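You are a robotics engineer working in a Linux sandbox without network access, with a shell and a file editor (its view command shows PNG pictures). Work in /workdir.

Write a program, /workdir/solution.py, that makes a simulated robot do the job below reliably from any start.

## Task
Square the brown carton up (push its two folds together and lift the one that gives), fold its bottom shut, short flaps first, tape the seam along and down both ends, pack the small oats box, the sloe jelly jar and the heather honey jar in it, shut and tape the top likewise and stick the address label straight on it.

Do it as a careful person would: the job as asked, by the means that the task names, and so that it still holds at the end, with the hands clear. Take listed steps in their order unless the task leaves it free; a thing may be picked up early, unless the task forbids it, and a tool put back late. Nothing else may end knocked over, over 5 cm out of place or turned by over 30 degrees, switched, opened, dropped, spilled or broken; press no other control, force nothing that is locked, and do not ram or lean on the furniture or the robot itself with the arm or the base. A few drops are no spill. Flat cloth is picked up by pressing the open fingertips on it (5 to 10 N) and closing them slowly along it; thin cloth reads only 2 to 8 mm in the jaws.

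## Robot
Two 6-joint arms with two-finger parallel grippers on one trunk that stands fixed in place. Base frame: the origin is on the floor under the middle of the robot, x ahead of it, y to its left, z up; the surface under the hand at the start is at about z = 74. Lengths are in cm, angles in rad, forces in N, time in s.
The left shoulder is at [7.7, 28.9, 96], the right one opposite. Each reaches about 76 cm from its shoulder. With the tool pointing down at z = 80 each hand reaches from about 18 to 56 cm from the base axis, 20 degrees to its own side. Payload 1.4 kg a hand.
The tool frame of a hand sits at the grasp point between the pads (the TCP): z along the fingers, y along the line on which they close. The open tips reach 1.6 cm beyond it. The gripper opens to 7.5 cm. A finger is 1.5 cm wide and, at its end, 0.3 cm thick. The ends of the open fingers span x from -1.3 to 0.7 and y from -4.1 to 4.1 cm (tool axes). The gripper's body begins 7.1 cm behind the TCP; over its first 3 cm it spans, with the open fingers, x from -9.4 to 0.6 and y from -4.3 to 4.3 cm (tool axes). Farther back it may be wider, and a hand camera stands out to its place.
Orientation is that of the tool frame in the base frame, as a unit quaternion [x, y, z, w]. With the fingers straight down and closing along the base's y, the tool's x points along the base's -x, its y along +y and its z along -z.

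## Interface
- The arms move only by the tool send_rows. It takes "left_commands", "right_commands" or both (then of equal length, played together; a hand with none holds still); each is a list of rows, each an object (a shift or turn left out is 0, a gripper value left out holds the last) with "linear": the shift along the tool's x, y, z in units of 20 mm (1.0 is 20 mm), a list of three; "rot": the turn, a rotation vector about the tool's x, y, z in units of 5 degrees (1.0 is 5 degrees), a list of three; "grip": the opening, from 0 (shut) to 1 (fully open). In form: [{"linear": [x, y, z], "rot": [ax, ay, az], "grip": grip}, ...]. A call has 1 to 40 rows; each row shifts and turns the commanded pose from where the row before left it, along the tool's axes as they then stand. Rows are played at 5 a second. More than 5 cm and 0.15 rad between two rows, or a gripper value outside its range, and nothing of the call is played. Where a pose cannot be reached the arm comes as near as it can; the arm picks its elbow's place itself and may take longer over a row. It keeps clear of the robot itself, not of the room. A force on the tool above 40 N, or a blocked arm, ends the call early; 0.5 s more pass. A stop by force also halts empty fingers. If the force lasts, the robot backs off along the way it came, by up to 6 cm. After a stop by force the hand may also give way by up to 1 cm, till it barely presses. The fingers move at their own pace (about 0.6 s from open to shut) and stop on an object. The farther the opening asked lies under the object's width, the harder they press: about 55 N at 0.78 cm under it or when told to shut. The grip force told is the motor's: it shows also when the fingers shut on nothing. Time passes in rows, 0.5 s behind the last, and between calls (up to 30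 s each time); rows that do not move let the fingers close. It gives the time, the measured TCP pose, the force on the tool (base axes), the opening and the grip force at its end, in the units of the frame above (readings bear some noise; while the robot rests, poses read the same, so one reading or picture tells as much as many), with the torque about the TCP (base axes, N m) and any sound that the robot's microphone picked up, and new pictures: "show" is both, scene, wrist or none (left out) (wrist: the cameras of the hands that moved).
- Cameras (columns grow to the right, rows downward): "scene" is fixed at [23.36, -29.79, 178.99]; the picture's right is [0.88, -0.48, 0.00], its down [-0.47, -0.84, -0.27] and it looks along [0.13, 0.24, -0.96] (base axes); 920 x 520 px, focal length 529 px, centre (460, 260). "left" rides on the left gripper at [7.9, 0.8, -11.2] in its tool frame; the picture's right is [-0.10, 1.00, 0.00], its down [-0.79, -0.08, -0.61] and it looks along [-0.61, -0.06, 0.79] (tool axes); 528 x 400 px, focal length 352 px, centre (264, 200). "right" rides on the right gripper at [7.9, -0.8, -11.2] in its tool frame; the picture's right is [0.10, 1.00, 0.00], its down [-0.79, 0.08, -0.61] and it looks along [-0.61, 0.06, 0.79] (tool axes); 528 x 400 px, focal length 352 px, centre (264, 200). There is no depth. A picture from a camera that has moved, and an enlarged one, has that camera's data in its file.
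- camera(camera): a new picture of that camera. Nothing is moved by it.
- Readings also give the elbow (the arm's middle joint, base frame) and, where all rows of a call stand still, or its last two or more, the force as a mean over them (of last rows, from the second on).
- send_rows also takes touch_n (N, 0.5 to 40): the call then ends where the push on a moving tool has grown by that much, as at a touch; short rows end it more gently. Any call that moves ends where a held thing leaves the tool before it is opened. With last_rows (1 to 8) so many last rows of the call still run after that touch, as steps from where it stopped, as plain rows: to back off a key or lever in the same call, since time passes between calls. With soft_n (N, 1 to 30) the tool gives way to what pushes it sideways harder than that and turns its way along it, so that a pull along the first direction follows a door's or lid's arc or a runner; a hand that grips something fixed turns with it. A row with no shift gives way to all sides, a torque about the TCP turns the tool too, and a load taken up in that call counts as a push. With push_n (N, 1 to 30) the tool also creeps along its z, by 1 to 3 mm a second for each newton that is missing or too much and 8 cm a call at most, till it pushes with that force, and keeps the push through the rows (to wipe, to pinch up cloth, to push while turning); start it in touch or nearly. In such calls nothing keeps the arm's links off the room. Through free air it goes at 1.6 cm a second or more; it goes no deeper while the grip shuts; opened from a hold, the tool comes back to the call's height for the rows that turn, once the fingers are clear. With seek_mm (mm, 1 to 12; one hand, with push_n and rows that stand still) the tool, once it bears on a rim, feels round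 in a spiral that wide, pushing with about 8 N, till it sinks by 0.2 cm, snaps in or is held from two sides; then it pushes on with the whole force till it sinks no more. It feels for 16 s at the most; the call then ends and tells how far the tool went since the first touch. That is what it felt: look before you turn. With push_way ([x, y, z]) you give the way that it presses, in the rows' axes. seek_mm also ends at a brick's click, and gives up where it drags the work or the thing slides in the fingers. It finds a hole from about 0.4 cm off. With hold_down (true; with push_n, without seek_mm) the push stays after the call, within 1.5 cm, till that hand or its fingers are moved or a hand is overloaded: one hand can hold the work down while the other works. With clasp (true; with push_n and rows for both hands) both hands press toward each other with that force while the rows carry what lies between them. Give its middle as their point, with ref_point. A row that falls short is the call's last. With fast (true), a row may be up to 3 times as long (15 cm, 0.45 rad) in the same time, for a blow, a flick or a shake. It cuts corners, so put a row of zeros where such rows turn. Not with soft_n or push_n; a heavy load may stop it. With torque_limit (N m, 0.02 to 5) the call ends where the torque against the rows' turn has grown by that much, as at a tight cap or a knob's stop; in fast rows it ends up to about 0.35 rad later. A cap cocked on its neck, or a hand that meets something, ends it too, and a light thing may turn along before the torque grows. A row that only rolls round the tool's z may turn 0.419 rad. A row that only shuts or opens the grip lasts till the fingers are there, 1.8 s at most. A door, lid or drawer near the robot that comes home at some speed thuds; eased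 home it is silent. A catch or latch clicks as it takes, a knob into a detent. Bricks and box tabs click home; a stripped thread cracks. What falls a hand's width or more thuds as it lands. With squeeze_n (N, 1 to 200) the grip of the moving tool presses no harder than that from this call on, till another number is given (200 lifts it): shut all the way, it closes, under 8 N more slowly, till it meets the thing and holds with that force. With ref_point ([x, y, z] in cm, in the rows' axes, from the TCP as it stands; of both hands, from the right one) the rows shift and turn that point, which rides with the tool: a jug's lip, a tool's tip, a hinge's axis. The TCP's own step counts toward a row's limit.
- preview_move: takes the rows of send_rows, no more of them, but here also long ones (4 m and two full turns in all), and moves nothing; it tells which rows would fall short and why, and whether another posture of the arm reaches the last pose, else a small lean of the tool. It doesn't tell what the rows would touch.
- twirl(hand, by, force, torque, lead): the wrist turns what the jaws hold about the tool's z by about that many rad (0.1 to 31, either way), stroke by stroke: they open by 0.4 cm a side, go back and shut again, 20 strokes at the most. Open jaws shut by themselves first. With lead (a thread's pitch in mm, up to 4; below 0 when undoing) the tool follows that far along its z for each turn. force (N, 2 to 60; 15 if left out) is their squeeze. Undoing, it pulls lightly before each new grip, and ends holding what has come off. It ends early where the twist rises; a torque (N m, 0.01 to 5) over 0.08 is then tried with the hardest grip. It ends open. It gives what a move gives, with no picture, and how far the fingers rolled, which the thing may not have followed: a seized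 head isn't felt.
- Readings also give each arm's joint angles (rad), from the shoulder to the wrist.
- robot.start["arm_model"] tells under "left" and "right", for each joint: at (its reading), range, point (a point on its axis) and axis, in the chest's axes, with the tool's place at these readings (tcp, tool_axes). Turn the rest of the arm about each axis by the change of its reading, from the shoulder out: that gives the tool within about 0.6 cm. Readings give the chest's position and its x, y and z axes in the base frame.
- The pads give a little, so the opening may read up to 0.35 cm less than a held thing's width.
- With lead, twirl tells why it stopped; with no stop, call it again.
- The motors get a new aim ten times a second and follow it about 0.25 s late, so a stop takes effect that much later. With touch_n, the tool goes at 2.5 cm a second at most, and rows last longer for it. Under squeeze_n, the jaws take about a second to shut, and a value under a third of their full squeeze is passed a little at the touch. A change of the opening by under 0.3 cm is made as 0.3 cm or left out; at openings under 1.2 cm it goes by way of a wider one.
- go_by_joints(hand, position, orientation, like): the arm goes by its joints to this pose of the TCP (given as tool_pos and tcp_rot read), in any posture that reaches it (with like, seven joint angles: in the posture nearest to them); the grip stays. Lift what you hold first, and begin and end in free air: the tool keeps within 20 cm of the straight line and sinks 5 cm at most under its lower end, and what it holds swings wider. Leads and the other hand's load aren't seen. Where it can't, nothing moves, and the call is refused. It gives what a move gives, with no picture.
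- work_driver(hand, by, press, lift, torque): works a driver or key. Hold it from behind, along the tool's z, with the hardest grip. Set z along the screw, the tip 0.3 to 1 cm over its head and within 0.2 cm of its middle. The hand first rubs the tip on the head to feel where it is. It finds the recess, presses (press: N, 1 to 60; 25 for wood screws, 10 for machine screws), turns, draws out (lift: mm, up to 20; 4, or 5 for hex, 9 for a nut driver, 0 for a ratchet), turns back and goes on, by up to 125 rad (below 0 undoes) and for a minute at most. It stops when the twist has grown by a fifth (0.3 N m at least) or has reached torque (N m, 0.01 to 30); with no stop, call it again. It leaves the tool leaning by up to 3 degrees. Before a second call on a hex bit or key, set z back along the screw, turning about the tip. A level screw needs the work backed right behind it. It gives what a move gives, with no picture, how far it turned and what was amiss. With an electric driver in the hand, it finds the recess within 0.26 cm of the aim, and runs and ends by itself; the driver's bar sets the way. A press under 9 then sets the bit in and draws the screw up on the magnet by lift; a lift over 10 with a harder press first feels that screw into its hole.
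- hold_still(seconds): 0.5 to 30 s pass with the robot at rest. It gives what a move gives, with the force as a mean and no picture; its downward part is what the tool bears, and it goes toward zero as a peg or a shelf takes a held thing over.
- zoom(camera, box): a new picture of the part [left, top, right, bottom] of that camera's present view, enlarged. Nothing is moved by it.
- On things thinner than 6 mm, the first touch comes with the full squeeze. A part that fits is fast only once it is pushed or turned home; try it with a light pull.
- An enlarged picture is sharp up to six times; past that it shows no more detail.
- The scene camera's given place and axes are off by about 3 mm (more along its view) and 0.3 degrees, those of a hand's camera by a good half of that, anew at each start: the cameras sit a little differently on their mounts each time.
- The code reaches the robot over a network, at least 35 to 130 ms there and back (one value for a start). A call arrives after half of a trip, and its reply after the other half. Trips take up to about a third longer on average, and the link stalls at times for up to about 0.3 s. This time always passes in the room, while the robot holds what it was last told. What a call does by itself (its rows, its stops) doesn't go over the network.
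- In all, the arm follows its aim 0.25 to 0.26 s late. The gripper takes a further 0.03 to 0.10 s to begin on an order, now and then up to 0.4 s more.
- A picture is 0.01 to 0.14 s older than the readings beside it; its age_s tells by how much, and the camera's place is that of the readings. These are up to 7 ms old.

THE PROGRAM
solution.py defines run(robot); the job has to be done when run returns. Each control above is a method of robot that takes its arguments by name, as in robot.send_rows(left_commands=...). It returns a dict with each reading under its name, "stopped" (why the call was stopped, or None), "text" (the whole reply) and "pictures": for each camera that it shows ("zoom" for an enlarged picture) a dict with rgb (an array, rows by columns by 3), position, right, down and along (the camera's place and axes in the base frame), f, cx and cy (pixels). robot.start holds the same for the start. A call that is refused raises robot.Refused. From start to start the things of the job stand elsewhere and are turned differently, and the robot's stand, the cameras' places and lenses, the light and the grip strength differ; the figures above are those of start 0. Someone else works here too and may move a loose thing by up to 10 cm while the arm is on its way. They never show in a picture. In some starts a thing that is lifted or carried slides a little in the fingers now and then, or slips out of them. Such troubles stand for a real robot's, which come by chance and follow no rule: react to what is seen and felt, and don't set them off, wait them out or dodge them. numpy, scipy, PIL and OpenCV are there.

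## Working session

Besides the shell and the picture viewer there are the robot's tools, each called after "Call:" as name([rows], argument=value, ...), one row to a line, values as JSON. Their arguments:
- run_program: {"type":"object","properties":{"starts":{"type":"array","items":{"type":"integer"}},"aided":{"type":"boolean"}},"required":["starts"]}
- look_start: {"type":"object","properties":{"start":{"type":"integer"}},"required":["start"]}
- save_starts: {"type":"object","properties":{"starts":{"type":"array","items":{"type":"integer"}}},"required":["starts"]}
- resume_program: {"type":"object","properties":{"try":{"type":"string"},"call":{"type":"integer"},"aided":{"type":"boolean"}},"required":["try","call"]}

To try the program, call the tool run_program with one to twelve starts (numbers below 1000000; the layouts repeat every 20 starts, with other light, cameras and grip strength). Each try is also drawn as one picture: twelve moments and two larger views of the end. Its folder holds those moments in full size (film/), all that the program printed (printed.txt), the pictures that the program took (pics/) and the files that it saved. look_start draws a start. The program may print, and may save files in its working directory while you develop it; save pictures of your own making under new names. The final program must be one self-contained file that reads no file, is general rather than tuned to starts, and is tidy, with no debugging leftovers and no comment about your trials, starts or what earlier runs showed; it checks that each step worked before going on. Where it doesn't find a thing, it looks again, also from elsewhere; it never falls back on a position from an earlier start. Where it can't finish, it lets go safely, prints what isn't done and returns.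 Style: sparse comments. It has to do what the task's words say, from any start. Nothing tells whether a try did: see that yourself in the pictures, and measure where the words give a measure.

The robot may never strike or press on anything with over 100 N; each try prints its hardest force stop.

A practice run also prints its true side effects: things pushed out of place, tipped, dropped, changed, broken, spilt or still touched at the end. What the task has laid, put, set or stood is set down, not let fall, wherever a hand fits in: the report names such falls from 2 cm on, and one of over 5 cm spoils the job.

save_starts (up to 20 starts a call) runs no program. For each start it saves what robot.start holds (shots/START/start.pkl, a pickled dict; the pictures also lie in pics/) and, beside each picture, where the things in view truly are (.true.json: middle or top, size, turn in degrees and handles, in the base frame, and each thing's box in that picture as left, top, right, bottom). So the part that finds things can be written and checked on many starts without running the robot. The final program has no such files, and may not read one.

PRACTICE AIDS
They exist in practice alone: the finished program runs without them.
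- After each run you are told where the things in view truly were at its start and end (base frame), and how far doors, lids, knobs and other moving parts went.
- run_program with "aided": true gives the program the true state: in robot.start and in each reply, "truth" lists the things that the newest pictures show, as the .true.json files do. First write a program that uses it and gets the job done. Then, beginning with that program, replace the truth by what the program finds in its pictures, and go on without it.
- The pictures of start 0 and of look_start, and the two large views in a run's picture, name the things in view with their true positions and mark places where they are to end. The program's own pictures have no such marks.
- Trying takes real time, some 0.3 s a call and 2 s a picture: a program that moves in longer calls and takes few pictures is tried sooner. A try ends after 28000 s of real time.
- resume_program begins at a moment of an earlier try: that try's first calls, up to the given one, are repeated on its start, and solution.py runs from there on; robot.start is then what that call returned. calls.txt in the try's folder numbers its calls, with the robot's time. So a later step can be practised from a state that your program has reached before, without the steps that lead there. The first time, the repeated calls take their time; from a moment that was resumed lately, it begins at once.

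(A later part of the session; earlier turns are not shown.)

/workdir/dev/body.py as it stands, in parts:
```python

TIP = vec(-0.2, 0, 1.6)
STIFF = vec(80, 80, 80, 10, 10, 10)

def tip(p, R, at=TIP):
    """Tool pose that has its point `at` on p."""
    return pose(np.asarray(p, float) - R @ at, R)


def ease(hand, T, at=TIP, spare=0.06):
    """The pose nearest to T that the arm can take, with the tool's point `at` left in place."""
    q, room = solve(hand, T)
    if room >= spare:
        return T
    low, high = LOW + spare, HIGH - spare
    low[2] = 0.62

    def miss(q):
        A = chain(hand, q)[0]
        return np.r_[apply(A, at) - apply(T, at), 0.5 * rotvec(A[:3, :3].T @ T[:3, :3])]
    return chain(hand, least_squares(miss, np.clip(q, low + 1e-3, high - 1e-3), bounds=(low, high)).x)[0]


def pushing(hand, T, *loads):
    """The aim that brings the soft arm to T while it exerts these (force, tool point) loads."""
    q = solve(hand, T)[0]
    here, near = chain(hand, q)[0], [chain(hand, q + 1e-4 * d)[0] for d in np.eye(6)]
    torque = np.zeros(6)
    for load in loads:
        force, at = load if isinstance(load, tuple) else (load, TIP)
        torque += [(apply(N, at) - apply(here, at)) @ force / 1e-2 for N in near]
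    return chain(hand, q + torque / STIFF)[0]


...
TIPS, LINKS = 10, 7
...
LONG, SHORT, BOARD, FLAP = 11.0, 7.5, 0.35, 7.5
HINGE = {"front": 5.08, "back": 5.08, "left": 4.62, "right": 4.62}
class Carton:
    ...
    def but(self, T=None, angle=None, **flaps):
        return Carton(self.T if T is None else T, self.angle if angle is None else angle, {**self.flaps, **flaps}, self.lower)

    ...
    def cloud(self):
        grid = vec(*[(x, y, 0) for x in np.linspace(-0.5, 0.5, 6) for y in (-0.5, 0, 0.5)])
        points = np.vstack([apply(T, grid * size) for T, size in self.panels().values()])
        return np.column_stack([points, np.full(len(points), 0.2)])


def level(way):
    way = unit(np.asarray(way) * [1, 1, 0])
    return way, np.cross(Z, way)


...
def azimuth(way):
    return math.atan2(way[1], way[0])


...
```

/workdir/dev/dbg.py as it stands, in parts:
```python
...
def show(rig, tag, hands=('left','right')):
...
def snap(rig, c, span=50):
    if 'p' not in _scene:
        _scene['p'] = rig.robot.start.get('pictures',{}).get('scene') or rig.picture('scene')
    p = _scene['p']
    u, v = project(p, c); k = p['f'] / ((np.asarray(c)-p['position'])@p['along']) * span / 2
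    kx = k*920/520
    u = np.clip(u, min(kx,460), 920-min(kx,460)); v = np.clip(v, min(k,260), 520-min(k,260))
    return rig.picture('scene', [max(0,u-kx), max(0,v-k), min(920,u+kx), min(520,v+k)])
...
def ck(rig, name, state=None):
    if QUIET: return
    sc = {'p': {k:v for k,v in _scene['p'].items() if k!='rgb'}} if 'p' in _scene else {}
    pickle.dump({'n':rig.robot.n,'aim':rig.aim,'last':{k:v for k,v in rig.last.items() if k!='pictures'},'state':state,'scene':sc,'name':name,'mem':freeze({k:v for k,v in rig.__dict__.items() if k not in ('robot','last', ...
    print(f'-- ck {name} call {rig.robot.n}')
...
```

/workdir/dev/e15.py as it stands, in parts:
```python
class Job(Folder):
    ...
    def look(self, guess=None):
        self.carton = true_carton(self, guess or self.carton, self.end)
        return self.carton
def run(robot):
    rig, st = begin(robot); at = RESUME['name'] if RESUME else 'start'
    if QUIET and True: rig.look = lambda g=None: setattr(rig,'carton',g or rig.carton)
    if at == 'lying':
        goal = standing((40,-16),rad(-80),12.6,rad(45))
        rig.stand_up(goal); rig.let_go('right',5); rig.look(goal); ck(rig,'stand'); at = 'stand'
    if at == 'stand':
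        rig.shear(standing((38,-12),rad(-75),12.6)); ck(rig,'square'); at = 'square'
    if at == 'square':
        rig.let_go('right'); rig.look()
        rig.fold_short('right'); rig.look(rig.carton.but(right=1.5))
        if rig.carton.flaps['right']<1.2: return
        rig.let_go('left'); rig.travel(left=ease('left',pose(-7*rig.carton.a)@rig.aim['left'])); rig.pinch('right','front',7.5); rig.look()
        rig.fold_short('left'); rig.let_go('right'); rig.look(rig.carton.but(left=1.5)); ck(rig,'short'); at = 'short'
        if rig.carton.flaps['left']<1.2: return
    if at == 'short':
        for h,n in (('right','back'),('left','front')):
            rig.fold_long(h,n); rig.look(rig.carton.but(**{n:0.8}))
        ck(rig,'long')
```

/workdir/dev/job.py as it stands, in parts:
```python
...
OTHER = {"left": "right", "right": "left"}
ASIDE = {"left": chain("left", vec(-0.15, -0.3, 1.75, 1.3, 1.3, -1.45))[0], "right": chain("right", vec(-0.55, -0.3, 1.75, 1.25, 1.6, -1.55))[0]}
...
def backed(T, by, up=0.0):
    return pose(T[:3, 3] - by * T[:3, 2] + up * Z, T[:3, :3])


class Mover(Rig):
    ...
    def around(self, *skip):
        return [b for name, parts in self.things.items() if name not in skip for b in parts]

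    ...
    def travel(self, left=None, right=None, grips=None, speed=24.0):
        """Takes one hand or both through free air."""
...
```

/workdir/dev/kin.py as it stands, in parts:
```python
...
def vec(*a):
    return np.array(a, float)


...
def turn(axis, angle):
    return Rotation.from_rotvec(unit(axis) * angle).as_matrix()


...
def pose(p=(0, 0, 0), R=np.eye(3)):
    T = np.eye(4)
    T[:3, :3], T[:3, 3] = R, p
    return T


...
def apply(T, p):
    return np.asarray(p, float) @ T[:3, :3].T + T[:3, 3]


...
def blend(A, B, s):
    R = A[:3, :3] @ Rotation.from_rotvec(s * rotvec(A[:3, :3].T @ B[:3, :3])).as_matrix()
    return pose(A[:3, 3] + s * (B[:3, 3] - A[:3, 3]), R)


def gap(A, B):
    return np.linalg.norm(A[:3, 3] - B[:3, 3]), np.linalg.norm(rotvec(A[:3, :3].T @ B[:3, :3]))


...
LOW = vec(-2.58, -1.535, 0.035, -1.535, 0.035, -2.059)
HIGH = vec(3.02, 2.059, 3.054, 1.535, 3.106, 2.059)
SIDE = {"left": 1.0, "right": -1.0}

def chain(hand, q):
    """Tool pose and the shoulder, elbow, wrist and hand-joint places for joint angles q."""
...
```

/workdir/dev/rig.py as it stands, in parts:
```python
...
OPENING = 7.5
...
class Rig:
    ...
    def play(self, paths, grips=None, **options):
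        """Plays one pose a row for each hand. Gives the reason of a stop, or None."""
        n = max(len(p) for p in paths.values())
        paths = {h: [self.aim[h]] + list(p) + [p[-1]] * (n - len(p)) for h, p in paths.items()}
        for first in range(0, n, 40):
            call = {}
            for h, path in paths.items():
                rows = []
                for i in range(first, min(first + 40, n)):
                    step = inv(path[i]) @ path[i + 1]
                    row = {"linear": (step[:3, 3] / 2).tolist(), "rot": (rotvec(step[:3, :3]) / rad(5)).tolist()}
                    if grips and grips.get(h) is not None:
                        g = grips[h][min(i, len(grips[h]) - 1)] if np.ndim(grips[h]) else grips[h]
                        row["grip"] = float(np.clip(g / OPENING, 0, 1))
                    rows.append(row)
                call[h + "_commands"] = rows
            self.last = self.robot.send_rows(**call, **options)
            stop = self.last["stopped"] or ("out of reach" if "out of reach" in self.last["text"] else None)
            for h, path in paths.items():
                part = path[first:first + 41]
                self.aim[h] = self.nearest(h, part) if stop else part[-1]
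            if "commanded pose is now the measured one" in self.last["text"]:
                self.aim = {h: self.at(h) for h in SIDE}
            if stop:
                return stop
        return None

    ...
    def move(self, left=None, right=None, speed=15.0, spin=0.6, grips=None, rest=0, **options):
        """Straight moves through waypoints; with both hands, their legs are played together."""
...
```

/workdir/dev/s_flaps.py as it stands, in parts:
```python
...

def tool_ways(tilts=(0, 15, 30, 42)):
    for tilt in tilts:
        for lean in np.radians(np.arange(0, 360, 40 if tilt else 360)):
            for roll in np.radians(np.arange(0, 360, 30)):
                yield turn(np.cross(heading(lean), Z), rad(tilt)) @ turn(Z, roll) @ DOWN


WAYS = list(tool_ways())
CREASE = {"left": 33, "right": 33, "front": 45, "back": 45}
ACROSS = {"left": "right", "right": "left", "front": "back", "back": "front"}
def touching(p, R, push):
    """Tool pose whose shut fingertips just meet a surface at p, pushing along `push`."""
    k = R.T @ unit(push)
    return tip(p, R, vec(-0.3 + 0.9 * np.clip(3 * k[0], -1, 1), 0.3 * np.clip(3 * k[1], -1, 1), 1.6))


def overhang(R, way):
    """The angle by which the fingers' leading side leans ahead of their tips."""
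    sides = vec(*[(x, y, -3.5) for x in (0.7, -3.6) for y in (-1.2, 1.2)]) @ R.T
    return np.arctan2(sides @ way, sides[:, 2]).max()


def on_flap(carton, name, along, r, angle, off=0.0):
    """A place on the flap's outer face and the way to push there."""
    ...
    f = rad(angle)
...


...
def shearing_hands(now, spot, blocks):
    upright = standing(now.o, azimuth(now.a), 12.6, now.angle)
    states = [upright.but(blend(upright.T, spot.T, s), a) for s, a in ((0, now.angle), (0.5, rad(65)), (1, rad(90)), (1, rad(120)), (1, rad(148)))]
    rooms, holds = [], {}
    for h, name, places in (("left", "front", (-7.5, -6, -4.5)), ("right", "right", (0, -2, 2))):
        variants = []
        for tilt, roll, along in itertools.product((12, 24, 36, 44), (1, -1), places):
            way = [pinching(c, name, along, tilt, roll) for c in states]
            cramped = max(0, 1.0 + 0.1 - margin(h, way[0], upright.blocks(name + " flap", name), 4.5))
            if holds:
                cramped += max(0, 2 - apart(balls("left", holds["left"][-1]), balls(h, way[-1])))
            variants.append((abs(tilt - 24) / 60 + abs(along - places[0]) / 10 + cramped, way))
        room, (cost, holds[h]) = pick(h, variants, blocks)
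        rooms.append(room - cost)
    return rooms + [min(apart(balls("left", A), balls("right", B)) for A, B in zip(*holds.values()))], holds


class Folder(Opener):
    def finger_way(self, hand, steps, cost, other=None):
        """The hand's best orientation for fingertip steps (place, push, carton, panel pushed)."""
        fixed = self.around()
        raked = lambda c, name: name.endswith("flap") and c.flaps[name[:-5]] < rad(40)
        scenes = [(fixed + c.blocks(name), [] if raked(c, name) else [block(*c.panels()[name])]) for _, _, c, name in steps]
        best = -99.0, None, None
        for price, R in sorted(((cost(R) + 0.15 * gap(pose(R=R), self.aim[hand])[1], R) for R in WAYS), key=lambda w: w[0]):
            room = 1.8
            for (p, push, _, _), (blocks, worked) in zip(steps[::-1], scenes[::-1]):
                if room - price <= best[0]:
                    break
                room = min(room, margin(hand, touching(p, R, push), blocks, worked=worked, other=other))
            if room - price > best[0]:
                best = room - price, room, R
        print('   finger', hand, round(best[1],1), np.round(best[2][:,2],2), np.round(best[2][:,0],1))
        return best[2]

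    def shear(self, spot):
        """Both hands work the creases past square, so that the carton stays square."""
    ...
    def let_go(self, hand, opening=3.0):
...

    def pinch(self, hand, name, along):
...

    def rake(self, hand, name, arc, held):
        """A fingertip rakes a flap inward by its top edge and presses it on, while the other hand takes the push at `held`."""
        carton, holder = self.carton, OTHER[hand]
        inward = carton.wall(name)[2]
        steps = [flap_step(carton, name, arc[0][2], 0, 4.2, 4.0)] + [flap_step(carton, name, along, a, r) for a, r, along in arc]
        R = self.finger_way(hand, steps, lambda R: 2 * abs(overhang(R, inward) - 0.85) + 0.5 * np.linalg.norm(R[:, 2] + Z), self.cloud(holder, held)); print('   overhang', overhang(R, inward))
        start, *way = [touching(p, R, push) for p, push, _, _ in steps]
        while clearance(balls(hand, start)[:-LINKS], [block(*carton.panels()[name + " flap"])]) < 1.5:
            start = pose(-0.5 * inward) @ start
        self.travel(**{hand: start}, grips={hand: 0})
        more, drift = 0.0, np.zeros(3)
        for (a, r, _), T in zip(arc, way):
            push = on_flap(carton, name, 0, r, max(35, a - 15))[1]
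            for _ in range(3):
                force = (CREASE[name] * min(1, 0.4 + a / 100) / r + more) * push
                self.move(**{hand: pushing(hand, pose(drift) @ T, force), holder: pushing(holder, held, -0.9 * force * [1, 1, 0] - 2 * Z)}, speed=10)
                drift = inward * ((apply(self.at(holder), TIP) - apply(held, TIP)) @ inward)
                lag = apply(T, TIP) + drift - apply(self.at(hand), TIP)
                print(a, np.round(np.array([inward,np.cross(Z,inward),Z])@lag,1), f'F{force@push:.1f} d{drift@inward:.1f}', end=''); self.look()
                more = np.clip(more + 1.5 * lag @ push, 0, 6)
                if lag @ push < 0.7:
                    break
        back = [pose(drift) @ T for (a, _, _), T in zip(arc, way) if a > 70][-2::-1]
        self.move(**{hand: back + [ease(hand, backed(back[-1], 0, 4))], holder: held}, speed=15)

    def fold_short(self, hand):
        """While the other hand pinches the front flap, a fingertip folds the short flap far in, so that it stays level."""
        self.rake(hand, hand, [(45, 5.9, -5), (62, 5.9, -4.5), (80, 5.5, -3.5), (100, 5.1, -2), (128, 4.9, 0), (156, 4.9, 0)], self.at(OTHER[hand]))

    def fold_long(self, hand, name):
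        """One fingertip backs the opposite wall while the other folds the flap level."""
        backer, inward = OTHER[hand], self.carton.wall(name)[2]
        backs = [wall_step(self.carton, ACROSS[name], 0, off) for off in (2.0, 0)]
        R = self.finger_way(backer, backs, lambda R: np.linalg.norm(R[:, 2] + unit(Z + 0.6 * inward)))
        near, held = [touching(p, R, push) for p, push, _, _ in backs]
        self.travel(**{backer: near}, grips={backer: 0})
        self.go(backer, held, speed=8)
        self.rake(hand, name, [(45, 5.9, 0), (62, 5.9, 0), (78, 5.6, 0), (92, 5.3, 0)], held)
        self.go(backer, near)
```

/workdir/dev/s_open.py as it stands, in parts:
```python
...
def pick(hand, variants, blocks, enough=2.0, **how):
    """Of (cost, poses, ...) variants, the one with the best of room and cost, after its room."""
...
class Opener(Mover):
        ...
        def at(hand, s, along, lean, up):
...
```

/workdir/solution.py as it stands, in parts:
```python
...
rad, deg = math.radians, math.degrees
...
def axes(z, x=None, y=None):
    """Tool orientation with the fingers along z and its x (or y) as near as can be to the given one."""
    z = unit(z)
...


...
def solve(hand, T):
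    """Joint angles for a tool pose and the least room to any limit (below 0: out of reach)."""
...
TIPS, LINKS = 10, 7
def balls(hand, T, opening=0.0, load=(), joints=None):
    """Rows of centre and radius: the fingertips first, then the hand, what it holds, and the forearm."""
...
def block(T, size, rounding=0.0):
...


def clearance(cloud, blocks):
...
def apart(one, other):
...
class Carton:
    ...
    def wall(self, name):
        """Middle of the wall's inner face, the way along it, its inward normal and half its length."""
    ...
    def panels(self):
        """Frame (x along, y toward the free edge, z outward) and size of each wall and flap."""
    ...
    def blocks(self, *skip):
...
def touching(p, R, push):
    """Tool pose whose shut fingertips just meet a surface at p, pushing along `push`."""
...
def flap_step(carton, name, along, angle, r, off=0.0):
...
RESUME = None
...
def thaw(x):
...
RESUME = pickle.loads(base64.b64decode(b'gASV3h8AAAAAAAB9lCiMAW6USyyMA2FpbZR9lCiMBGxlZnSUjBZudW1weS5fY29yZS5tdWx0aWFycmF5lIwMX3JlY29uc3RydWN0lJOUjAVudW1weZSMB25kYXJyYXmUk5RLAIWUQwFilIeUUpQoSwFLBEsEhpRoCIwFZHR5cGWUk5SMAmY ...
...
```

```bash
cd /workdir/dev; cat > t1.py <<'E'
import sys; sys.path.insert(0,'/workdir'); 
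from solution import *
mem=thaw(RESUME['mem']); c=mem['carton']; held=RESUME['aim']['left']; other=balls('left',held,0.3)
print(held[:3,:3].T@np.column_stack([c.a,c.b,c.u]))
h='right'; inward=c.wall(h)[2]
for tilt,lean in ((-10,10),(0,0),(0,10),(15,0),(15,10),(25,0)):
    R=axes(-Z+math.tan(rad(tilt))*inward-math.tan(rad(lean))*c.b,x=-inward); out=[]
    for a,r,al in [(45, 5.9, -5), (62, 5.9, -4.5), (80, 5.5, -3.5), (100, 5.1, -2), (128, 4.9, 0), (156, 4.9, 0)]:
        p,push,cc,n=flap_step(c,h,al,a,r); T=touching(p,R,push); B=balls(h,T)
        out.append('%.1f/%.1f/%.1f/%.1f'%(30*solve(h,T)[1],clearance(B,cc.blocks(n)),1+clearance(B[TIPS:],[block(*cc.panels()[n])]),apart(B,other)))
    print(tilt,lean,*out)
E
python3 t1.py
```

```text
[[-0.81  0.01 -0.58]
 [ 0.02  1.   -0.01]
 [ 0.58 -0.02 -0.81]]
-10 10 0.6/1.6/3.5/-0.2 1.7/1.7/3.6/-1.0 3.3/1.9/3.6/0.1 4.6/2.7/4.4/1.8 5.9/1.2/5.1/3.1 8.0/1.2/3.8/3.4
0 0 6.9/1.2/3.6/1.0 8.3/0.9/3.8/0.4 10.1/1.2/4.1/0.1 11.8/1.4/5.1/0.7 13.5/2.4/4.9/3.3 15.3/2.3/3.1/4.5
0 10 0.9/1.7/3.5/0.6 2.3/1.8/3.7/0.2 3.8/2.4/4.0/0.2 5.1/3.0/4.9/1.8 6.3/1.0/4.7/4.5 8.1/1.0/3.0/5.9
15 0 6.6/1.0/3.8/3.2 8.4/0.8/4.2/2.2 10.3/1.2/4.9/1.5 11.9/1.3/5.4/1.7 13.4/2.6/4.1/4.4 14.5/1.2/1.9/6.4
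15 10 0.7/1.6/3.6/3.2 2.3/1.6/4.0/1.8 4.0/2.3/4.7/1.4 5.2/2.9/5.1/2.5 6.2/0.7/3.9/5.3 7.5/0.7/1.8/7.2
25 0 5.7/0.7/4.0/4.7 7.7/0.8/4.7/3.1 9.7/1.1/5.5/2.6 11.3/1.1/5.1/3.4 12.5/2.6/3.4/5.6 11.5/0.4/1.1/7.7
```

```bash
cd /workdir/dev; python3 - <<'E'
s=open('s_flaps.py').read()
s=s.replace("def tool_ways(tilts=(0, 15, 30, 42)):","def tool_ways(tilts=(0, 12, 22, 33, 44)):").replace("np.arange(0, 360, 40 if tilt else 360)","np.arange(0, 360, 45 if tilt else 360)")
s=s.replace("R) for R in WAYS), key","R) for R in turn(Z, azimuth(steps[0][2].a)) @ WAYS), key").replace("WAYS = list(tool_ways())","WAYS = np.array(list(tool_ways()))")
s=s.replace("(-7.5, -6, -4.5)","(-8.8, -7.5, -6)")
open('s_flaps.py','w').write(s)
E
sed -i "s/rig.pinch('right','front',7.5)/rig.pinch('right','front',8)/" e15.py
./build.sh kin.py rig.py body.py job.py s_open.py s_flaps.py dbg.py resume.py e15.py; python3 mock.py 7 2>&1 | grep -o "finger.*\|overh.*\|!.*\|MOCK.*\|pinch.*\|.*Error.*"
```

```text
built
finger right 0.6 [-0.1   0.36 -0.93] [ 0.3 -0.9 -0.4]
overhang 0.41615319478386564
pinch 2.0
finger left 0.5 [-0.18 -0.33 -0.93] [ 0.2  0.9 -0.4]
overhang 0.5383309971533857
MOCK call 24 left room 0.01 [ 0.91  0.96  0.56  1.47  1.22 -0.87] [ 33.7 -10.2  94.2]
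finger left 1.1 [ 0.67  0.19 -0.72] [ 0.7 -0.3  0.6]
! tight way 0.7 ['left']
finger right 1.8 [ 0.26  0.48 -0.84] [ 0.3 -0.9 -0.4]
overhang 0.8246267839556825
finger right 0.2 [-0.1   0.36 -0.93] [-0.3 -0.9 -0.3]
MOCK call 36 right room 0.01 [ 0.37  0.97  0.62  1.53  1.19 -0.95] [ 48.4 -10.5  92.5]
finger left 1.4 [ 0.15 -0.52 -0.84] [ 0.7  0.6 -0.3]
overhang 0.35380304889958464
! tight way 0.2 ['left']
MOCK call 39 right room 0.02 [ 0.38  0.83  0.91  1.52  1.19 -0.93] [ 43.2 -12.   92. ]
MOCK call 40 right room 0.02 [ 0.38  0.83  0.91  1.52  1.19 -0.93] [ 43.2 -12.   92. ]
MOCK call 41 right room 0.04 [ 0.38  0.83  0.91  1.5   1.19 -0.94] [ 43.7 -11.9  91.9]
MOCK call 44 right room 0.01 [ 0.37  0.97  0.62  1.53  1.19 -0.95] [ 48.4 -10.5  92.5]
```

Call:
resume_program(try="039_start7", call=44, aided=true)

```text
start 7: the program ran to its end; ended at 109 s after 26 calls; force stops 0; side effects: parcel right bottom is still touched; parcel front bottom is still touched; picture: runs/045_start7/film.png
truly, at the start (base frame, cm): brown carton middle [38.3, -16.7, 74.2], turned -110.0 degrees; small oats box middle [46.3, 27.3, 75.8], turned 80.0 degrees; brown carton inside top [34.1, -15.2, 81.8], turned -110.0 degrees; sloe jelly jar middle [28.2, 15.1, 77.1], turned -118.0 degrees; heather honey jar middle [23.0, 27.1, 77.1], turned 69.0 degrees; address label middle [45.1, 9.6, 81.5], turned -124.0 degrees; brown carton left bottom flap middle [31.5, -10.5, 74.8], turned to 0.0 degrees (shut 90.0, open 0.0); brown carton front bottom flap middle [29.9, -13.7, 74.2], turned to 0.0 degrees (shut 90.0, open 0.0); brown carton left wall middle [39.5, -13.4, 74.8], turned to 2.0 degrees (shut 90.0, open 0.0); label feeder middle [47.3, 8.1, 77.7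], turned -124.0 degrees; brown carton back bottom flap middle [24.8, -27.8, 75.1], turned to 0.0 degrees (shut 90.0, open 0.0); brown carton back wall middle [33.2, -30.8, 75.1], turned to 178.0 degrees (shut 90.0, open 0.0); brown carton left top flap middle [47.5, -16.3, 74.8], turned to 0.0 degrees (shut 90.0, open 0.0); brown carton front top flap middle [46.6, -19.7, 74.2], turned to 0.0 degrees (shut 90.0, open 0.0); brown carton back top flap middle [41.6, -33.8, 75.1], turned to 0.0 degrees (shut 90.0, open 0.0)
truly, at the end (base frame, cm): brown carton middle [30.1, -12.0, 86.6], turned -72.0 degrees; small oats box middle [46.3, 27.3, 75.8], turned 80.0 degrees; address label middle [45.1, 9.6, 81.5], turned -124.0 degrees; brown carton right bottom flap middle [39.8, -17.5, 94.4], turned to 36.9 degrees (shut 90.0, open 0.0); brown carton front bottom flap middle [30.0, -12.0, 95.5], turned to -0.5 degrees (shut 90.0, open 0.0); brown carton left bottom flap middle [33.7, 1.6, 95.1], turned to 0.9 degrees (shut 90.0, open 0.0); brown carton right wall middle [40.7, -19.6, 86.6], turned to 94.6 degrees (shut 90.0, open 0.0); brown carton back bottom flap middle [44.2, -6.0, 95.5], turned to 0.4 degrees (shut 90.0, open 0.0); brown carton left wall middle [33.7, 1.6, 86.6], turned to 94.6 degrees (shut 90.0, open 0.0); brown carton back wall middle [44.2, -6.0, 86.6], turned to 85.4 degrees (shut 90.0, open 0.0); brown carton front top flap middle [30.1, -12.0, 77.8], turned to -0.1 degrees (shut 90.0, open 0.0); brown carton left top flap middle [33.6, 1.7, 78.2], turned to -1.2 degrees (shut 90.0, open 0.0); label feeder middle [47.3, 8.1, 77.7], turned -124.0 degrees; red tape gun middle [43.5, -52.5, 76.9], turned 24.0 degrees; carton leaflet middle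 [75.1, -21.1, 87.3], turned -95.0 degrees
truly, parts that move: brown carton left bottom flap turns from 90 (shut) to 0 (open) degrees: 0 at the start, 0 to 0.9 on the way, 0.9 at the end; brown carton front bottom flap turns from 90 (shut) to 0 (open) degrees: 0 at the start, -2.6 to 0 on the way, -0.5 at the end; brown carton left wall turns from 90 (shut) to 0 (open) degrees: 2 at the start, 2 to 98.9 on the way, 94.6 at the end; brown carton back bottom flap turns from 90 (shut) to 0 (open) degrees: 0 at the start, 0 to 0.4 on the way, 0.4 at the end; brown carton back wall turns from 90 (shut) to 0 (open) degrees: 178 at the start, 81.1 to 178 on the way, 85.4 at the end; brown carton left top flap turns from 90 (shut) to 0 (open) degrees: 0 at the start, -1.3 to 0 on the way, -1.2 at the end; brown carton front top flap turns from 90 (shut) to 0 (open) degrees: 0 at the start, -4.3 to 0 on the way, -0.1 at the end; brown carton back top flap turns from 90 (shut) to 0 (open) degrees: 0 at the start, 0 to 6.3 on the way, 0.7 at the end
   o[ 38.  -12.8  86.7] yaw-74  th84.8 
   finger right 0.5 [-0.1   0.36 -0.93] [ 0.3 -0.9 -0.4]
   overhang 0.4329733769352508
45 [1.  1.1 0.2] F4.8 d-0.1   o[ 37.5 -11.   86.6] yaw-73  th98.2 rB=22
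62 [ 2.   2.3 -0.6] F6.6 d-0.1   o[ 37.5 -11.   86.6] yaw-73  th98.2 rB=25
62 [ 1.9  2.4 -0.4] F9.3 d-0.1   o[ 37.5 -11.   86.6] yaw-73  th98.4 rB=26
62 [ 1.9  2.4 -0.4] F11.6 d-0.2   o[ 37.5 -11.   86.6] yaw-73  th98.4 rB=26
80 [ 3.2  2.6 -0.5] F12.0 d0.0   o[ 37.5 -10.7  86.6] yaw-73  th98.9 rB=30
80 [ 3.2  2.6 -0.4] F12.0 d0.0   o[ 37.5 -10.7  86.6] yaw-73  th98.9 rB=30
80 [ 3.2  2.6 -0.4] F12.0 d0.0   o[ 37.5 -10.7  86.6] yaw-73  th98.9 rB=30
100 [ 4.3  2.  -0.3] F12.5 d0.6   o[ 37.5 -10.3  86.6] yaw-73  th98.0 rB=33
128 [ 4.1  0.8 -1.9] F12.7 d1.1   o[ 38.  -10.   86.6] yaw-73  th97.0 rB=35 fT=-4 kT=6
156 [ 5.7 -0.1  0.7] F12.7 d1.9   o[37.7 -9.9 86.6] yaw-73  th94.2 rB=50
   o[37.2 -9.  86.6] yaw-72  th94.7 rB=37
```

```bash
cd /workdir/dev; python3 - <<'E'
s=open('s_flaps.py').read()
s=s.replace("def rake(self, hand, name, arc, held):","def rake(self, hand, name, arc, held, cost):")
s=s.replace("steps = [flap_step(carton, name, arc[0][2], 0, 4.2, 4.0)]","steps = [flap_step(carton, name, arc[0][2], 0, 4.8, 2.0)]")
s=s.replace("lambda R: 2 * abs(overhang(R, inward) - 0.85) + 0.5 * np.linalg.norm(R[:, 2] + Z), self.cloud(holder, held))","cost, self.cloud(holder, held))")
s=s.replace("self.rake(hand, hand, [(45, 5.9, -5), (62, 5.9, -4.5), (80, 5.5, -3.5), (100, 5.1, -2), (128, 4.9, 0), (156, 4.9, 0)], self.at(OTHER[hand]))",
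"""self.carton, b = self.carton.but(angle=math.pi / 2), self.carton.b
        arc = [(42, 6.4, -5.7), (62, 6.0, -5.5), (80, 5.5, -5), (100, 5.1, -4.5), (128, 4.9, -4), (156, 4.9, -4)]
        self.rake(hand, hand, arc, self.at(OTHER[hand]), lambda R: 5 * gap(pose(R=R), pose(R=axes(-Z, x=-b)))[1])""")
s=s.replace("(92, 5.3, 0)], held)","(92, 5.3, 0)], held,\n                  lambda R: 2 * abs(overhang(R, inward) - 0.7) + 0.5 * np.linalg.norm(R[:, 2] + Z))")
s=s.replace("min(1, 0.4 + a / 100)","min(1, 0.5 + a / 120)")
s=s.replace("return tip(p, R, vec(-0.3 + 0.9 * np.clip(3 * k[0], -1, 1),","return tip(p, R, vec(-0.3 + 0.9 * np.clip(3 * k[0], -1, 1),")
open('s_flaps.py','w').write(s)
E
./build.sh kin.py rig.py body.py job.py s_open.py s_flaps.py dbg.py resume.py e15.py; python3 mock.py 7 2>&1 | grep -o "finger.*\|overh.*\|!.*\|pinch.*\|.*Error.*"
```

```text
built
finger right 0.7 [ 0.  0. -1.] [-1.  -0.3  0. ]
overhang 0.3241736779558952
pinch 2.0
finger left -0.2 [ 0.18 -0.1  -0.98] [-0.9 -0.3 -0.1]
overhang 0.19860927038979231
finger left 1.1 [ 0.67  0.19 -0.72] [ 0.7 -0.3  0.6]
! tight way 0.2 ['left']
finger right 1.8 [ 0.36  0.1  -0.93] [ 0.3 -1.  -0. ]
overhang 0.711407448802724
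finger right 0.2 [-0.1   0.36 -0.93] [-0.3 -0.9 -0.3]
finger left 1.1 [ 0.19 -0.67 -0.72] [-0.2  0.7 -0.7]
overhang 0.5372948127887978
! tight way 1.3 ['left']
```

Call:
resume_program(try="039_start7", call=44, aided=true)

```text
start 7: the program ran to its end; ended at 178 s after 72 calls; force stops 0; side effects: none; picture: runs/046_start7/film.png
truly, at the start (base frame, cm): brown carton middle [38.3, -16.7, 74.2], turned -110.0 degrees; small oats box middle [46.3, 27.3, 75.8], turned 80.0 degrees; brown carton inside top [34.1, -15.2, 81.8], turned -110.0 degrees; sloe jelly jar middle [28.2, 15.1, 77.1], turned -118.0 degrees; heather honey jar middle [23.0, 27.1, 77.1], turned 69.0 degrees; address label middle [45.1, 9.6, 81.5], turned -124.0 degrees; brown carton left bottom flap middle [31.5, -10.5, 74.8], turned to 0.0 degrees (shut 90.0, open 0.0); brown carton front bottom flap middle [29.9, -13.7, 74.2], turned to 0.0 degrees (shut 90.0, open 0.0); brown carton left wall middle [39.5, -13.4, 74.8], turned to 2.0 degrees (shut 90.0, open 0.0); label feeder middle [47.3, 8.1, 77.7], turned -124.0 degrees; brown carton back bottom flap middle [24.8, -27.8, 75.1], turned to 0.0 degrees (shut 90.0, open 0.0); brown carton back wall middle [33.2, -30.8, 75.1], turned to 178.0 degrees (shut 90.0, open 0.0); brown carton left top flap middle [47.5, -16.3, 74.8], turned to 0.0 degrees (shut 90.0, open 0.0); brown carton front top flap middle [46.6, -19.7, 74.2], turned to 0.0 degrees (shut 90.0, open 0.0); brown carton back top flap middle [41.6, -33.8, 75.1], turned to 0.0 degrees (shut 90.0, open 0.0)
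truly, at the end (base frame, cm): brown carton middle [36.5, -14.2, 86.6], turned -73.0 degrees; small oats box middle [46.3, 27.3, 75.8], turned 80.0 degrees; brown carton inside top [43.8, -11.9, 91.1], turned -73.0 degrees; address label middle [45.1, 9.6, 81.5], turned -124.0 degrees; brown carton front bottom flap middle [36.6, -14.1, 95.5], turned to 1.3 degrees (shut 90.0, open 0.0); brown carton back bottom flap middle [51.4, -10.2, 95.5], turned to -1.1 degrees (shut 90.0, open 0.0); brown carton back wall middle [51.3, -10.2, 86.6], turned to 92.5 degrees (shut 90.0, open 0.0); brown carton left bottom flap middle [41.5, -5.1, 91.8], turned to 82.2 degrees (shut 90.0, open 0.0); brown carton right bottom flap middle [46.2, -19.2, 91.2], turned to 91.3 degrees (shut 90.0, open 0.0); brown carton left wall middle [40.6, -1.5, 86.6], turned to 87.5 degrees (shut 90.0, open 0.0); brown carton right wall middle [47.2, -22.8, 86.6], turned to 87.5 degrees (shut 90.0, open 0.0); brown carton back top flap middle [51.2, -10.2, 77.8], turned to 1.3 degrees (shut 90.0, open 0.0); brown carton left top flap middle [40.6, -1.5, 78.2], turned to -0.0 degrees (shut 90.0, open 0.0); brown carton front top flap middle [36.4, -14.2, 77.8], turned to -0.7 degrees (shut 90.0, open 0.0); brown carton right top flap middle [47.2, -22.9, 78.2], turned to -0.7 degrees (shut 90.0, open 0.0); label feeder middle [47.3, 8.1, 77.7], turned -124.0 degrees
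truly, parts that move: brown carton left bottom flap turns from 90 (shut) to 0 (open) degrees: 0 at the start, 0 to 155.9 on the way, 82.2 at the end; brown carton front bottom flap turns from 90 (shut) to 0 (open) degrees: 0 at the start, -3.5 to 6.6 on the way, 1.3 at the end; brown carton left wall turns from 90 (shut) to 0 (open) degrees: 2 at the start, 2 to 88.6 on the way, 87.5 at the end; brown carton back bottom flap turns from 90 (shut) to 0 (open) degrees: 0 at the start, -1.1 to 0.4 on the way, -1.1 at the end; brown carton back wall turns from 90 (shut) to 0 (open) degrees: 178 at the start, 91.4 to 178 on the way, 92.5 at the end; brown carton left top flap turns from 90 (shut) to 0 (open) degrees: 0 at the start, -1.3 to 0 on the way, -0 at the end; brown carton front top flap turns from 90 (shut) to 0 (open) degrees: 0 at the start, -1.4 to 0 on the way, -0.7 at the end; brown carton back top flap turns from 90 (shut) to 0 (open) degrees: 0 at the start, -0.9 to 3.2 on the way, 1.3 at the end
4  th88.6 rB=34
62 [ 0.3 -0.  -0.1] F5.9 d-0.1   o[ 37.9 -12.3  86.6] yaw-74  th88.6 rB=56
80 [-0.2 -0.4 -0. ] F6.8 d-0.1   o[ 37.9 -12.3  86.6] yaw-74  th88.6 rB=79
100 [-0.  -0.9  0.2] F7.2 d-0.0   o[ 37.9 -12.3  86.6] yaw-74  th88.5 rB=101
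128 [ 0.2 -1.2 -0. ] F7.2 d0.1   o[ 38.1 -12.5  86.6] yaw-74  th86.9 rB=126
156 [ 1.1 -0.5  0.2] F7.1 d0.2   o[ 38.2 -13.1  86.6] yaw-74  th82.1 rB=162
   o[ 38.2 -13.1  86.7] yaw-74  th82.1 rB=161
   pinch 2.0
   o[ 38.4 -12.3  86.7] yaw-74  th87.4 rB=107
   finger left -0.2 [ 0.18 -0.1  -0.98] [-0.9 -0.3 -0.1]
   overhang 0.18925269549782775
42 [2.1 0.3 0.8] F4.4 d0.0   o[ 38.4 -12.5  86.6] yaw-74  th87.3 lB=32 rB=107
42 [0.9 0.1 0.5] F6.3 d0.0   o[ 38.4 -12.5  86.6] yaw-75  th87.3 lB=41 rB=107
62 [-0.6 -0.   0.2] F8.1 d0.0   o[ 38.5 -12.5  86.6] yaw-75  th87.4 lB=67 rB=105
80 [-0.7  0.2  0.5] F7.7 d0.0   o[ 38.5 -12.5  86.6] yaw-75  th87.4 lB=84 rB=103
100 [-0.5  0.6  0.7] F7.1 d0.1   o[ 38.5 -12.5  86.6] yaw-75  th87.5 lB=101 rB=92
128 [1.5 0.7 1.9] F6.7 d0.3   o[ 38.4 -12.4  86.6] yaw-75  th87.9 lB=142 rB=92
156 [1.3 0.6 0.9] F6.7 d0.4   o[ 38.4 -12.4  86.6] yaw-74  th88.0 lB=156 rB=92
   o[ 38.4 -12.4  86.6] yaw-74  th87.5 lB=82 rB=92
-- ck short call 88
   finger left 1.0 [ 0.52  0.15 -0.84] [0.8 0.2 0.5]
   ! tight way 0.9 ['left']
   ! stop at 148.3 out of reach []
   finger right 1.8 [ 0.18  0.33 -0.93] [-0.3  0.9  0.3]
   overhang 0.7805362544370688
   ! stop at 155.4 out of reach []
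45 [-5.3 -0.   2.7] F6.7 d-1.3   o[ 39.  -12.3  86.6] yaw-75  th87.4 lB=82 rB=92
62 [-4.5 -0.1  2.6] F7.6 d-1.3   o[ 39.  -12.3  86.6] yaw-75  th87.4 lB=82 rB=92
78 [-4.  -0.4  2.9] F8.0 d-1.3   o[ 39.  -12.3  86.6] yaw-75  th87.4 lB=82 rB=92
92 [-2.9 -0.6  3.1] F8.5 d-0.8   o[ 39.  -12.3  86.6] yaw-75  th87.4 lB=82 rB=92
   o[ 39.  -12.3  86.6] yaw-75  th87.4 lB=82 rB=92
   finger right -0.9 [ 0.  0. -1.] [-0.3  1.   0. ]
   ! stop at 165.5 out of reach []
   ! stop at 166.3 out of reach []
   finger left 1.7 [ 0.18 -0.67 -0.72] [ 0.3  0.7 -0.6]
   overhang 0.5048247448389124
   ! stop at 167.4 out of reach []
45 [-6.1 -1.   2.2] F6.7 d-3.8   o[ 43.7 -11.2  87.8] yaw-76 [-0.16 -0.04 -0.99] th87.6 lB=82 rB=92
62 [-2.3 -2.3  3.4] F7.6 d-3.7   o[ 42.5 -11.3  86.9] yaw-79  th87.8 lB=82 rB=91
78 [-0.5 -2.4  2.5] F8.0 d-2.9   o[ 42.3 -11.4  86.6] yaw-80  th88.2 fB=6 lB=82 rB=91
92 [ 0.4 -1.8  1.2] F8.5 d-1.9   o[ 42.6 -11.6  86.6] yaw-79  th88.6 fB=7 lB=82 rB=91
   o[ 43.9 -12.2  86.6] yaw-73  th87.6 lB=82 rB=91
-- ck long call 116
```

```bash
cd /workdir/dev; python3 - <<'E'
s=open('s_flaps.py').read()
i=s.index("    def rake(")
s=s[:i]+'''    def rake(self, hand, name, arc, cost, press=2.0):
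        """A fingertip takes a flap through the (angle, radius, place along it) steps while the other hand holds the carton."""
        carton, holder = self.carton, OTHER[hand]
        inward, held = carton.wall(name)[2], self.at(holder)
        steps = [flap_step(carton, name, arc[0][2], 0, 4.8, 4.0)] + [flap_step(carton, name, along, a, r) for a, r, along in arc]
        R = self.finger_way(hand, steps, cost, self.cloud(holder, held)); print('   overhang', overhang(R, inward))
        start, *way = [touching(p, R, push) for p, push, _, _ in steps]
        start = pose(2 * inward) @ start
        while clearance(balls(hand, start)[:-LINKS], [block(*carton.panels()[name + " flap"])]) < 1.5:
            start = pose(-0.5 * inward) @ start
        self.travel(**{hand: ease(hand, start)}, grips={hand: 0})
        more, drift = 0.0, np.zeros(3)
        for (a, r, _), T in zip(arc, way):
            push = on_flap(carton, name, 0, r, max(30, a - 12))[1]
            for _ in range(3):
                force = (CREASE[name] * min(1, 0.6 + a / 150) / r + more) * push
                self.move(**{hand: pushing(hand, pose(drift) @ T, force), holder: pushing(holder, held, -0.85 * force * [1, 1, 0] - press * Z)}, speed=10)
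                drift = inward * ((apply(self.at(holder), TIP) - apply(held, TIP)) @ inward)
                lag = apply(T, TIP) + drift - apply(self.at(hand), TIP)
                print(a, np.round(np.array([inward,np.cross(Z,inward),Z])@lag,1), f'F{force@push:.1f} d{drift@inward:.1f}', end=''); self.look()
                more = np.clip(more + 1.5 * lag @ push, 0, 6)
                if lag @ push < 0.8:
                    break
        return [pose(drift) @ T for (a, _, _), T in zip(arc, way) if a > 70], held

    def fold_short(self, hand):
        """While the other hand pinches the front flap, a fingertip folds the short flap far in, so that it stays level.
        It pushes beside the front flap, or the carton would shear."""
        self.carton, b = self.carton.but(angle=math.pi / 2), self.carton.b
        arc = [(42, 6.4, -5.7), (62, 6.0, -5.5), (80, 5.5, -5.2), (100, 5.1, -5), (128, 4.9, -5), (160, 4.9, -5)]
        way, held = self.rake(hand, hand, arc, lambda R: 5 * gap(pose(R=R), pose(R=axes(-Z, x=-b)))[1])
        self.move(**{hand: way[-2::-1] + [backed(way[0], 0, 4)], OTHER[hand]: held}, speed=15)

    def fold_long(self, hand, name, along, press):
        inward = self.carton.wall(name)[2]
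        arc = [(45, 5.9, along), (62, 5.9, along), (78, 5.6, along), (92, 5.3, along)]
        self.rake(hand, name, arc, lambda R: 2 * abs(overhang(R, inward) - 0.7) + 0.5 * np.linalg.norm(R[:, 2] + Z), press)

    def hold_shut(self, hand, along, force=18):
        """The open fingers come down on both long flaps and hold them level."""
        carton = self.carton
        seam = carton.o + along * carton.a + (HINGE["front"] + BOARD) * carton.u
        variants = [(abs(tilt - 20) / 40, [tip(seam + up * Z, axes(-Z - math.tan(rad(tilt)) * np.sign(along) * carton.a, x=s * carton.a)) for up in (7, 0)])
                    for tilt in (0, 10, 20, 30) for s in (1, -1)]
        room, (_, (above, shut)) = pick(hand, variants, self.around(), opening=OPENING); print('   hold', room, shut[:3,0])
        self.travel(**{hand: above}, grips={hand: OPENING})
        path = [pushing(hand, backed(shut, 0, up), -force * k * Z) for up, k in ((5.5, 0), (4, 0.1), (3.2, 0.35), (2.4, 0.55), (1.6, 0.7), (0.8, 0.85), (0, 1), (0, 1))]
        self.play({hand: path}, {hand: [7.5, 7.5, 7.5, 7, 6, 5, 4, 3.5]})
        return shut
'''
s=s.replace('"front": 45, "back": 45','"front": 46, "back": 46')
open('s_flaps.py','w').write(s)

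s=open('body.py').read()
i=s.index("def ease("); j=s.index("def pushing(")
ease=s[i:j]; s=s[:i]+s[j:]
s=s.replace('TIP = vec(-0.2, 0, 1.6)\n','')
s=s.replace("return chain(hand, q + torque / STIFF)[0]","return chain(hand, np.clip(q + torque / STIFF, LOW + 0.02, HIGH - 0.02))[0]")
open('body.py','w').write(s)
k=open('kin.py').read()
k=k.replace('SIDE = {','TIP = vec(-0.2, 0, 1.6)\nSIDE = {')+'\n\n'+ease.rstrip()+'\n'
open('kin.py','w').write(k)
r=open('rig.py').read()
r=r.replace('''        paths = {h: [self.aim[h]] + list(p) + [p[-1]] * (n - len(p)) for h, p in paths.items()}
''','''        paths = {h: [self.aim[h]] + [ease(h, T, spare=0.015) for T in list(p) + [p[-1]] * (n - len(p))] for h, p in paths.items()}
        parts = [max(math.ceil(max(np.divide(gap(p[i], p[i + 1]), (4.95, 0.149))) + 1e-9) for p in paths.values()) for i in range(n)]
        source = [i for i, m in enumerate(parts) for _ in range(m)]
        paths = {h: p[:1] + [blend(p[i], p[i + 1], (k + 1) / m) for i, m in enumerate(parts) for k in range(m)] for h, p in paths.items()}
        n = len(source)
''').replace("grips[h][min(i, len(grips[h]) - 1)]","grips[h][min(source[i], len(grips[h]) - 1)]")
open('rig.py','w').write(r)
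s=open('e15.py').read()
s=s.replace("rig.pinch('right','front',8)","rig.pinch('right','front',4)").replace("rig.fold_short('left'); rig.let_go('right');","rig.fold_short('left');")
i=s.index("    if at == 'short':")
s=s[:i]+'''    if at == 'short':
        rig.fold_long('left','back',-4,3); rig.carton=rig.carton.but(back=1.57); rig.let_go('right')
        rig.fold_long('right','front',4,14)
        rig.move(**{h:[rig.at(h),backed(rig.at(h),2,5),pose(-6*SIDE[h]*rig.carton.a)@backed(rig.at(h),3,6)] for h in SIDE}); rig.look(rig.carton.but(front=0.8,back=0.8)); ck(rig,'long'); at='long'
    if at == 'long':
        rig.travel(right=ASIDE['right']); shut=rig.hold_shut('left',-6); show(rig,'held',('left',)); print((rig.at('left')-shut)[:3,3]); rig.look(); snap(rig,rig.carton.o+5*Z,40); ck(rig,'held')
'''
open('e15.py','w').write(s)
E
./build.sh kin.py rig.py body.py job.py s_open.py s_flaps.py dbg.py resume.py e15.py; python3 mock.py 7 2>&1 | grep -o "finger.*\|overh.*\|!.*\|pinch.*\|.*Error.*\|hold.*\|mock.*"
```

```text
built
finger right 0.3 [ 0.  0. -1.] [-1.  -0.3  0. ]
overhang 0.3241736779558952
pinch 2.0
finger left -0.2 [ 0.18 -0.1  -0.98] [-0.9 -0.3 -0.1]
overhang 0.19860927038979231
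finger left 0.1 [ 0.48 -0.26 -0.84] [-0.9 -0.3 -0.4]
overhang 0.7072404223508649
finger right 0.0 [-0.1   0.36 -0.93] [-0.3 -0.9 -0.3]
overhang 0.5991548014230791
hold 2.0 [-0.24  0.83 -0.5 ]
mock time 59 calls 41
```

Call:
resume_program(try="039_start7", call=44, aided=true)

```text
start 7: the program ran to its end; ended at 172 s after 89 calls; force stops 0; side effects: parcel back bottom is still touched; picture: runs/047_start7/film.png
truly, at the start (base frame, cm): brown carton middle [38.3, -16.7, 74.2], turned -110.0 degrees; small oats box middle [46.3, 27.3, 75.8], turned 80.0 degrees; brown carton inside top [34.1, -15.2, 81.8], turned -110.0 degrees; sloe jelly jar middle [28.2, 15.1, 77.1], turned -118.0 degrees; heather honey jar middle [23.0, 27.1, 77.1], turned 69.0 degrees; address label middle [45.1, 9.6, 81.5], turned -124.0 degrees; brown carton left bottom flap middle [31.5, -10.5, 74.8], turned to 0.0 degrees (shut 90.0, open 0.0); brown carton front bottom flap middle [29.9, -13.7, 74.2], turned to 0.0 degrees (shut 90.0, open 0.0); brown carton left wall middle [39.5, -13.4, 74.8], turned to 2.0 degrees (shut 90.0, open 0.0); label feeder middle [47.3, 8.1, 77.7], turned -124.0 degrees; brown carton back bottom flap middle [24.8, -27.8, 75.1], turned to 0.0 degrees (shut 90.0, open 0.0); brown carton back wall middle [33.2, -30.8, 75.1], turned to 178.0 degrees (shut 90.0, open 0.0); brown carton left top flap middle [47.5, -16.3, 74.8], turned to 0.0 degrees (shut 90.0, open 0.0); brown carton front top flap middle [46.6, -19.7, 74.2], turned to 0.0 degrees (shut 90.0, open 0.0); brown carton back top flap middle [41.6, -33.8, 75.1], turned to 0.0 degrees (shut 90.0, open 0.0)
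truly, at the end (base frame, cm): brown carton middle [33.0, -12.3, 86.6], turned -74.0 degrees; small oats box middle [46.3, 27.3, 75.8], turned 80.0 degrees; brown carton inside top [40.4, -10.2, 91.1], turned -74.0 degrees; address label middle [45.1, 9.6, 81.5], turned -124.0 degrees; brown carton left bottom flap middle [38.2, -3.5, 91.3], turned to 90.0 degrees (shut 90.0, open 0.0); brown carton left wall middle [37.3, 0.2, 86.6], turned to 87.5 degrees (shut 90.0, open 0.0); brown carton back bottom flap middle [44.2, -9.7, 91.7], turned to 90.3 degrees (shut 90.0, open 0.0); brown carton back wall middle [47.9, -8.6, 86.6], turned to 92.5 degrees (shut 90.0, open 0.0); brown carton front bottom flap middle [33.0, -12.4, 95.5], turned to -0.4 degrees (shut 90.0, open 0.0); brown carton right bottom flap middle [42.7, -17.5, 91.3], turned to 90.0 degrees (shut 90.0, open 0.0); brown carton left top flap middle [37.3, 0.3, 78.1], turned to -0.7 degrees (shut 90.0, open 0.0); brown carton front top flap middle [33.2, -12.3, 77.8], turned to 3.3 degrees (shut 90.0, open 0.0); brown carton right wall middle [43.6, -21.2, 86.6], turned to 87.5 degrees (shut 90.0, open 0.0); label feeder middle [47.3, 8.2, 77.7], turned -124.0 degrees; brown carton right top flap middle [43.6, -21.3, 78.2], turned to -0.7 degrees (shut 90.0, open 0.0); red tape gun middle [43.5, -52.5, 76.9], turned 24.0 degrees
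truly, parts that move: brown carton left bottom flap turns from 90 (shut) to 0 (open) degrees: 0 at the start, 0 to 156.5 on the way, 90 at the end; brown carton front bottom flap turns from 90 (shut) to 0 (open) degrees: 0 at the start, -7.4 to 4.5 on the way, -0.4 at the end; brown carton left wall turns from 90 (shut) to 0 (open) degrees: 2 at the start, 2 to 90.7 on the way, 87.5 at the end; brown carton back bottom flap turns from 90 (shut) to 0 (open) degrees: 0 at the start, 0 to 90.3 on the way, 90.3 at the end; brown carton back wall turns from 90 (shut) to 0 (open) degrees: 178 at the start, 89.3 to 178 on the way, 92.5 at the end; brown carton left top flap turns from 90 (shut) to 0 (open) degrees: 0 at the start, -1.3 to 0 on the way, -0.7 at the end; brown carton front top flap turns from 90 (shut) to 0 (open) degrees: 0 at the start, -1.3 to 8.3 on the way, 3.3 at the end; brown carton back top flap turns from 90 (shut) to 0 (open) degrees: 0 at the start, -1.9 to 2.7 on the way, -1.8 at the end
7.4 lB=65 rB=96
80 [-0.2  0.3  0.5] F7.6 d0.0   o[ 38.3 -12.5  86.6] yaw-75  th87.5 lB=84 rB=85
100 [0.2 0.4 0.7] F7.3 d0.2   o[ 38.3 -12.5  86.6] yaw-75  th87.5 lB=102 rB=85
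128 [1.8 0.2 2.1] F6.7 d0.3   o[ 38.2 -12.5  86.7] yaw-75  th87.5 lB=144 rB=85
160 [1.2 0.2 0.7] F6.7 d0.4   o[ 38.1 -12.4  86.7] yaw-74  th87.8 lB=156 rB=85
   o[ 38.1 -12.5  86.7] yaw-75  th87.5 lB=83 rB=85
-- ck short call 86
   finger left -0.3 [ 0.47 -0.27 -0.84] [-0.9 -0.3 -0.4]
   overhang 0.7045142187238911
45 [1.9 1.3 0.9] F7.0 d0.9   o[ 36.8 -12.4  86.9] yaw-72 [ 0.05  0.02 -1.  ] th88.7 kB=23 lB=83 rB=86 fT=6
45 [1.6 1.4 1. ] F8.7 d1.2   o[ 36.4 -12.6  86.9] yaw-72 [ 0.05  0.02 -1.  ] th88.8 fB=4 kB=24 lB=83 rB=86
62 [2.4 1.6 0.8] F10.6 d1.4   o[ 36.  -12.7  86.5] yaw-72  th88.9 kB=31 lB=83 rB=86
62 [1.7 1.6 1.1] F12.0 d1.4   o[ 35.9 -12.7  86.5] yaw-71  th88.5 kB=43 lB=85 rB=88
78 [-6.2  3.1  4.6] F12.7 d-1.1   o[ 38.9 -11.7  86.6] yaw-72  th88.6 fB=-5 kB=59 lB=116 rB=88
92 [-4.7  2.7  3.3] F8.7 d-1.9   o[ 40.4 -11.8  86.6] yaw-76  th89.7 fB=-7 kB=59 lB=115 rB=88
   finger right 0.3 [-0.09  0.36 -0.93] [-0.3 -0.9 -0.3]
   overhang 0.5947908292338053
45 [ 2.3  0.8 -0.4] F7.0 d-1.0   o[ 42.  -10.7  86.6] yaw-72  th87.4 kB=66 lB=123 rB=89
45 [ 2.1  0.8 -0.3] F10.3 d-1.1   o[ 42.1 -10.7  86.6] yaw-71  th87.4 kB=66 lB=123 rB=89
45 [ 1.7  0.8 -0.3] F13.0 d-1.3   o[ 42.1 -10.7  86.6] yaw-71  th87.3 kB=68 lB=123 rB=89
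62 [ 3.2  1.2 -1.4] F13.8 d-1.2   o[ 42.1 -10.7  86.6] yaw-71  th87.4 kB=68 lB=123 rB=89
62 [ 3.2  1.2 -1.5] F13.8 d-1.2   o[ 42.1 -10.7  86.6] yaw-71  th87.4 kB=68 lB=123 rB=89
62 [ 3.2  1.2 -1.5] F13.8 d-1.2   o[ 42.1 -10.7  86.6] yaw-71  th87.4 kB=68 lB=123 rB=89
78 [ 4.   1.6 -2.6] F14.2 d-1.1   o[ 42.1 -10.7  86.6] yaw-71  th87.4 kB=68 lB=123 rB=89
78 [ 4.   1.6 -2.6] F14.2 d-1.1   o[ 42.1 -10.7  86.6] yaw-71  th87.4 kB=68 lB=123 rB=89
78 [ 4.   1.6 -2.6] F14.2 d-1.1   o[ 42.1 -10.7  86.6] yaw-71  th87.4 kB=68 lB=123 rB=89
92 [ 4.5  1.7 -3.8] F14.7 d-0.9   o[ 42.1 -10.7  86.6] yaw-71  th87.4 kB=68 lB=123 rB=89
92 [ 4.5  1.7 -3.8] F14.7 d-0.9   o[ 42.1 -10.7  86.6] yaw-71  th87.3 kB=68 lB=123 rB=89
92 [ 4.5  1.7 -3.8] F14.7 d-0.9   o[ 42.1 -10.7  86.6] yaw-71  th87.4 kB=68 lB=123 rB=89
   o[ 41.3 -10.4  86.6] yaw-75  th87.4 kB=42 lB=91 rB=89
-- ck long call 128
   hold 2.0 [-0.23  0.84 -0.5 ]
[172.0] held | l [40.1 -2.6 92.9] e[ 4.6 -3.6  6.6] r17.5 F[-1  0 16] w3.54
[ 0.56  1.1  -0.44]
   o[ 40.5 -10.5  86.6] yaw-74  th87.5 kB=90 lB=90 rB=90
-- ck held call 133
```

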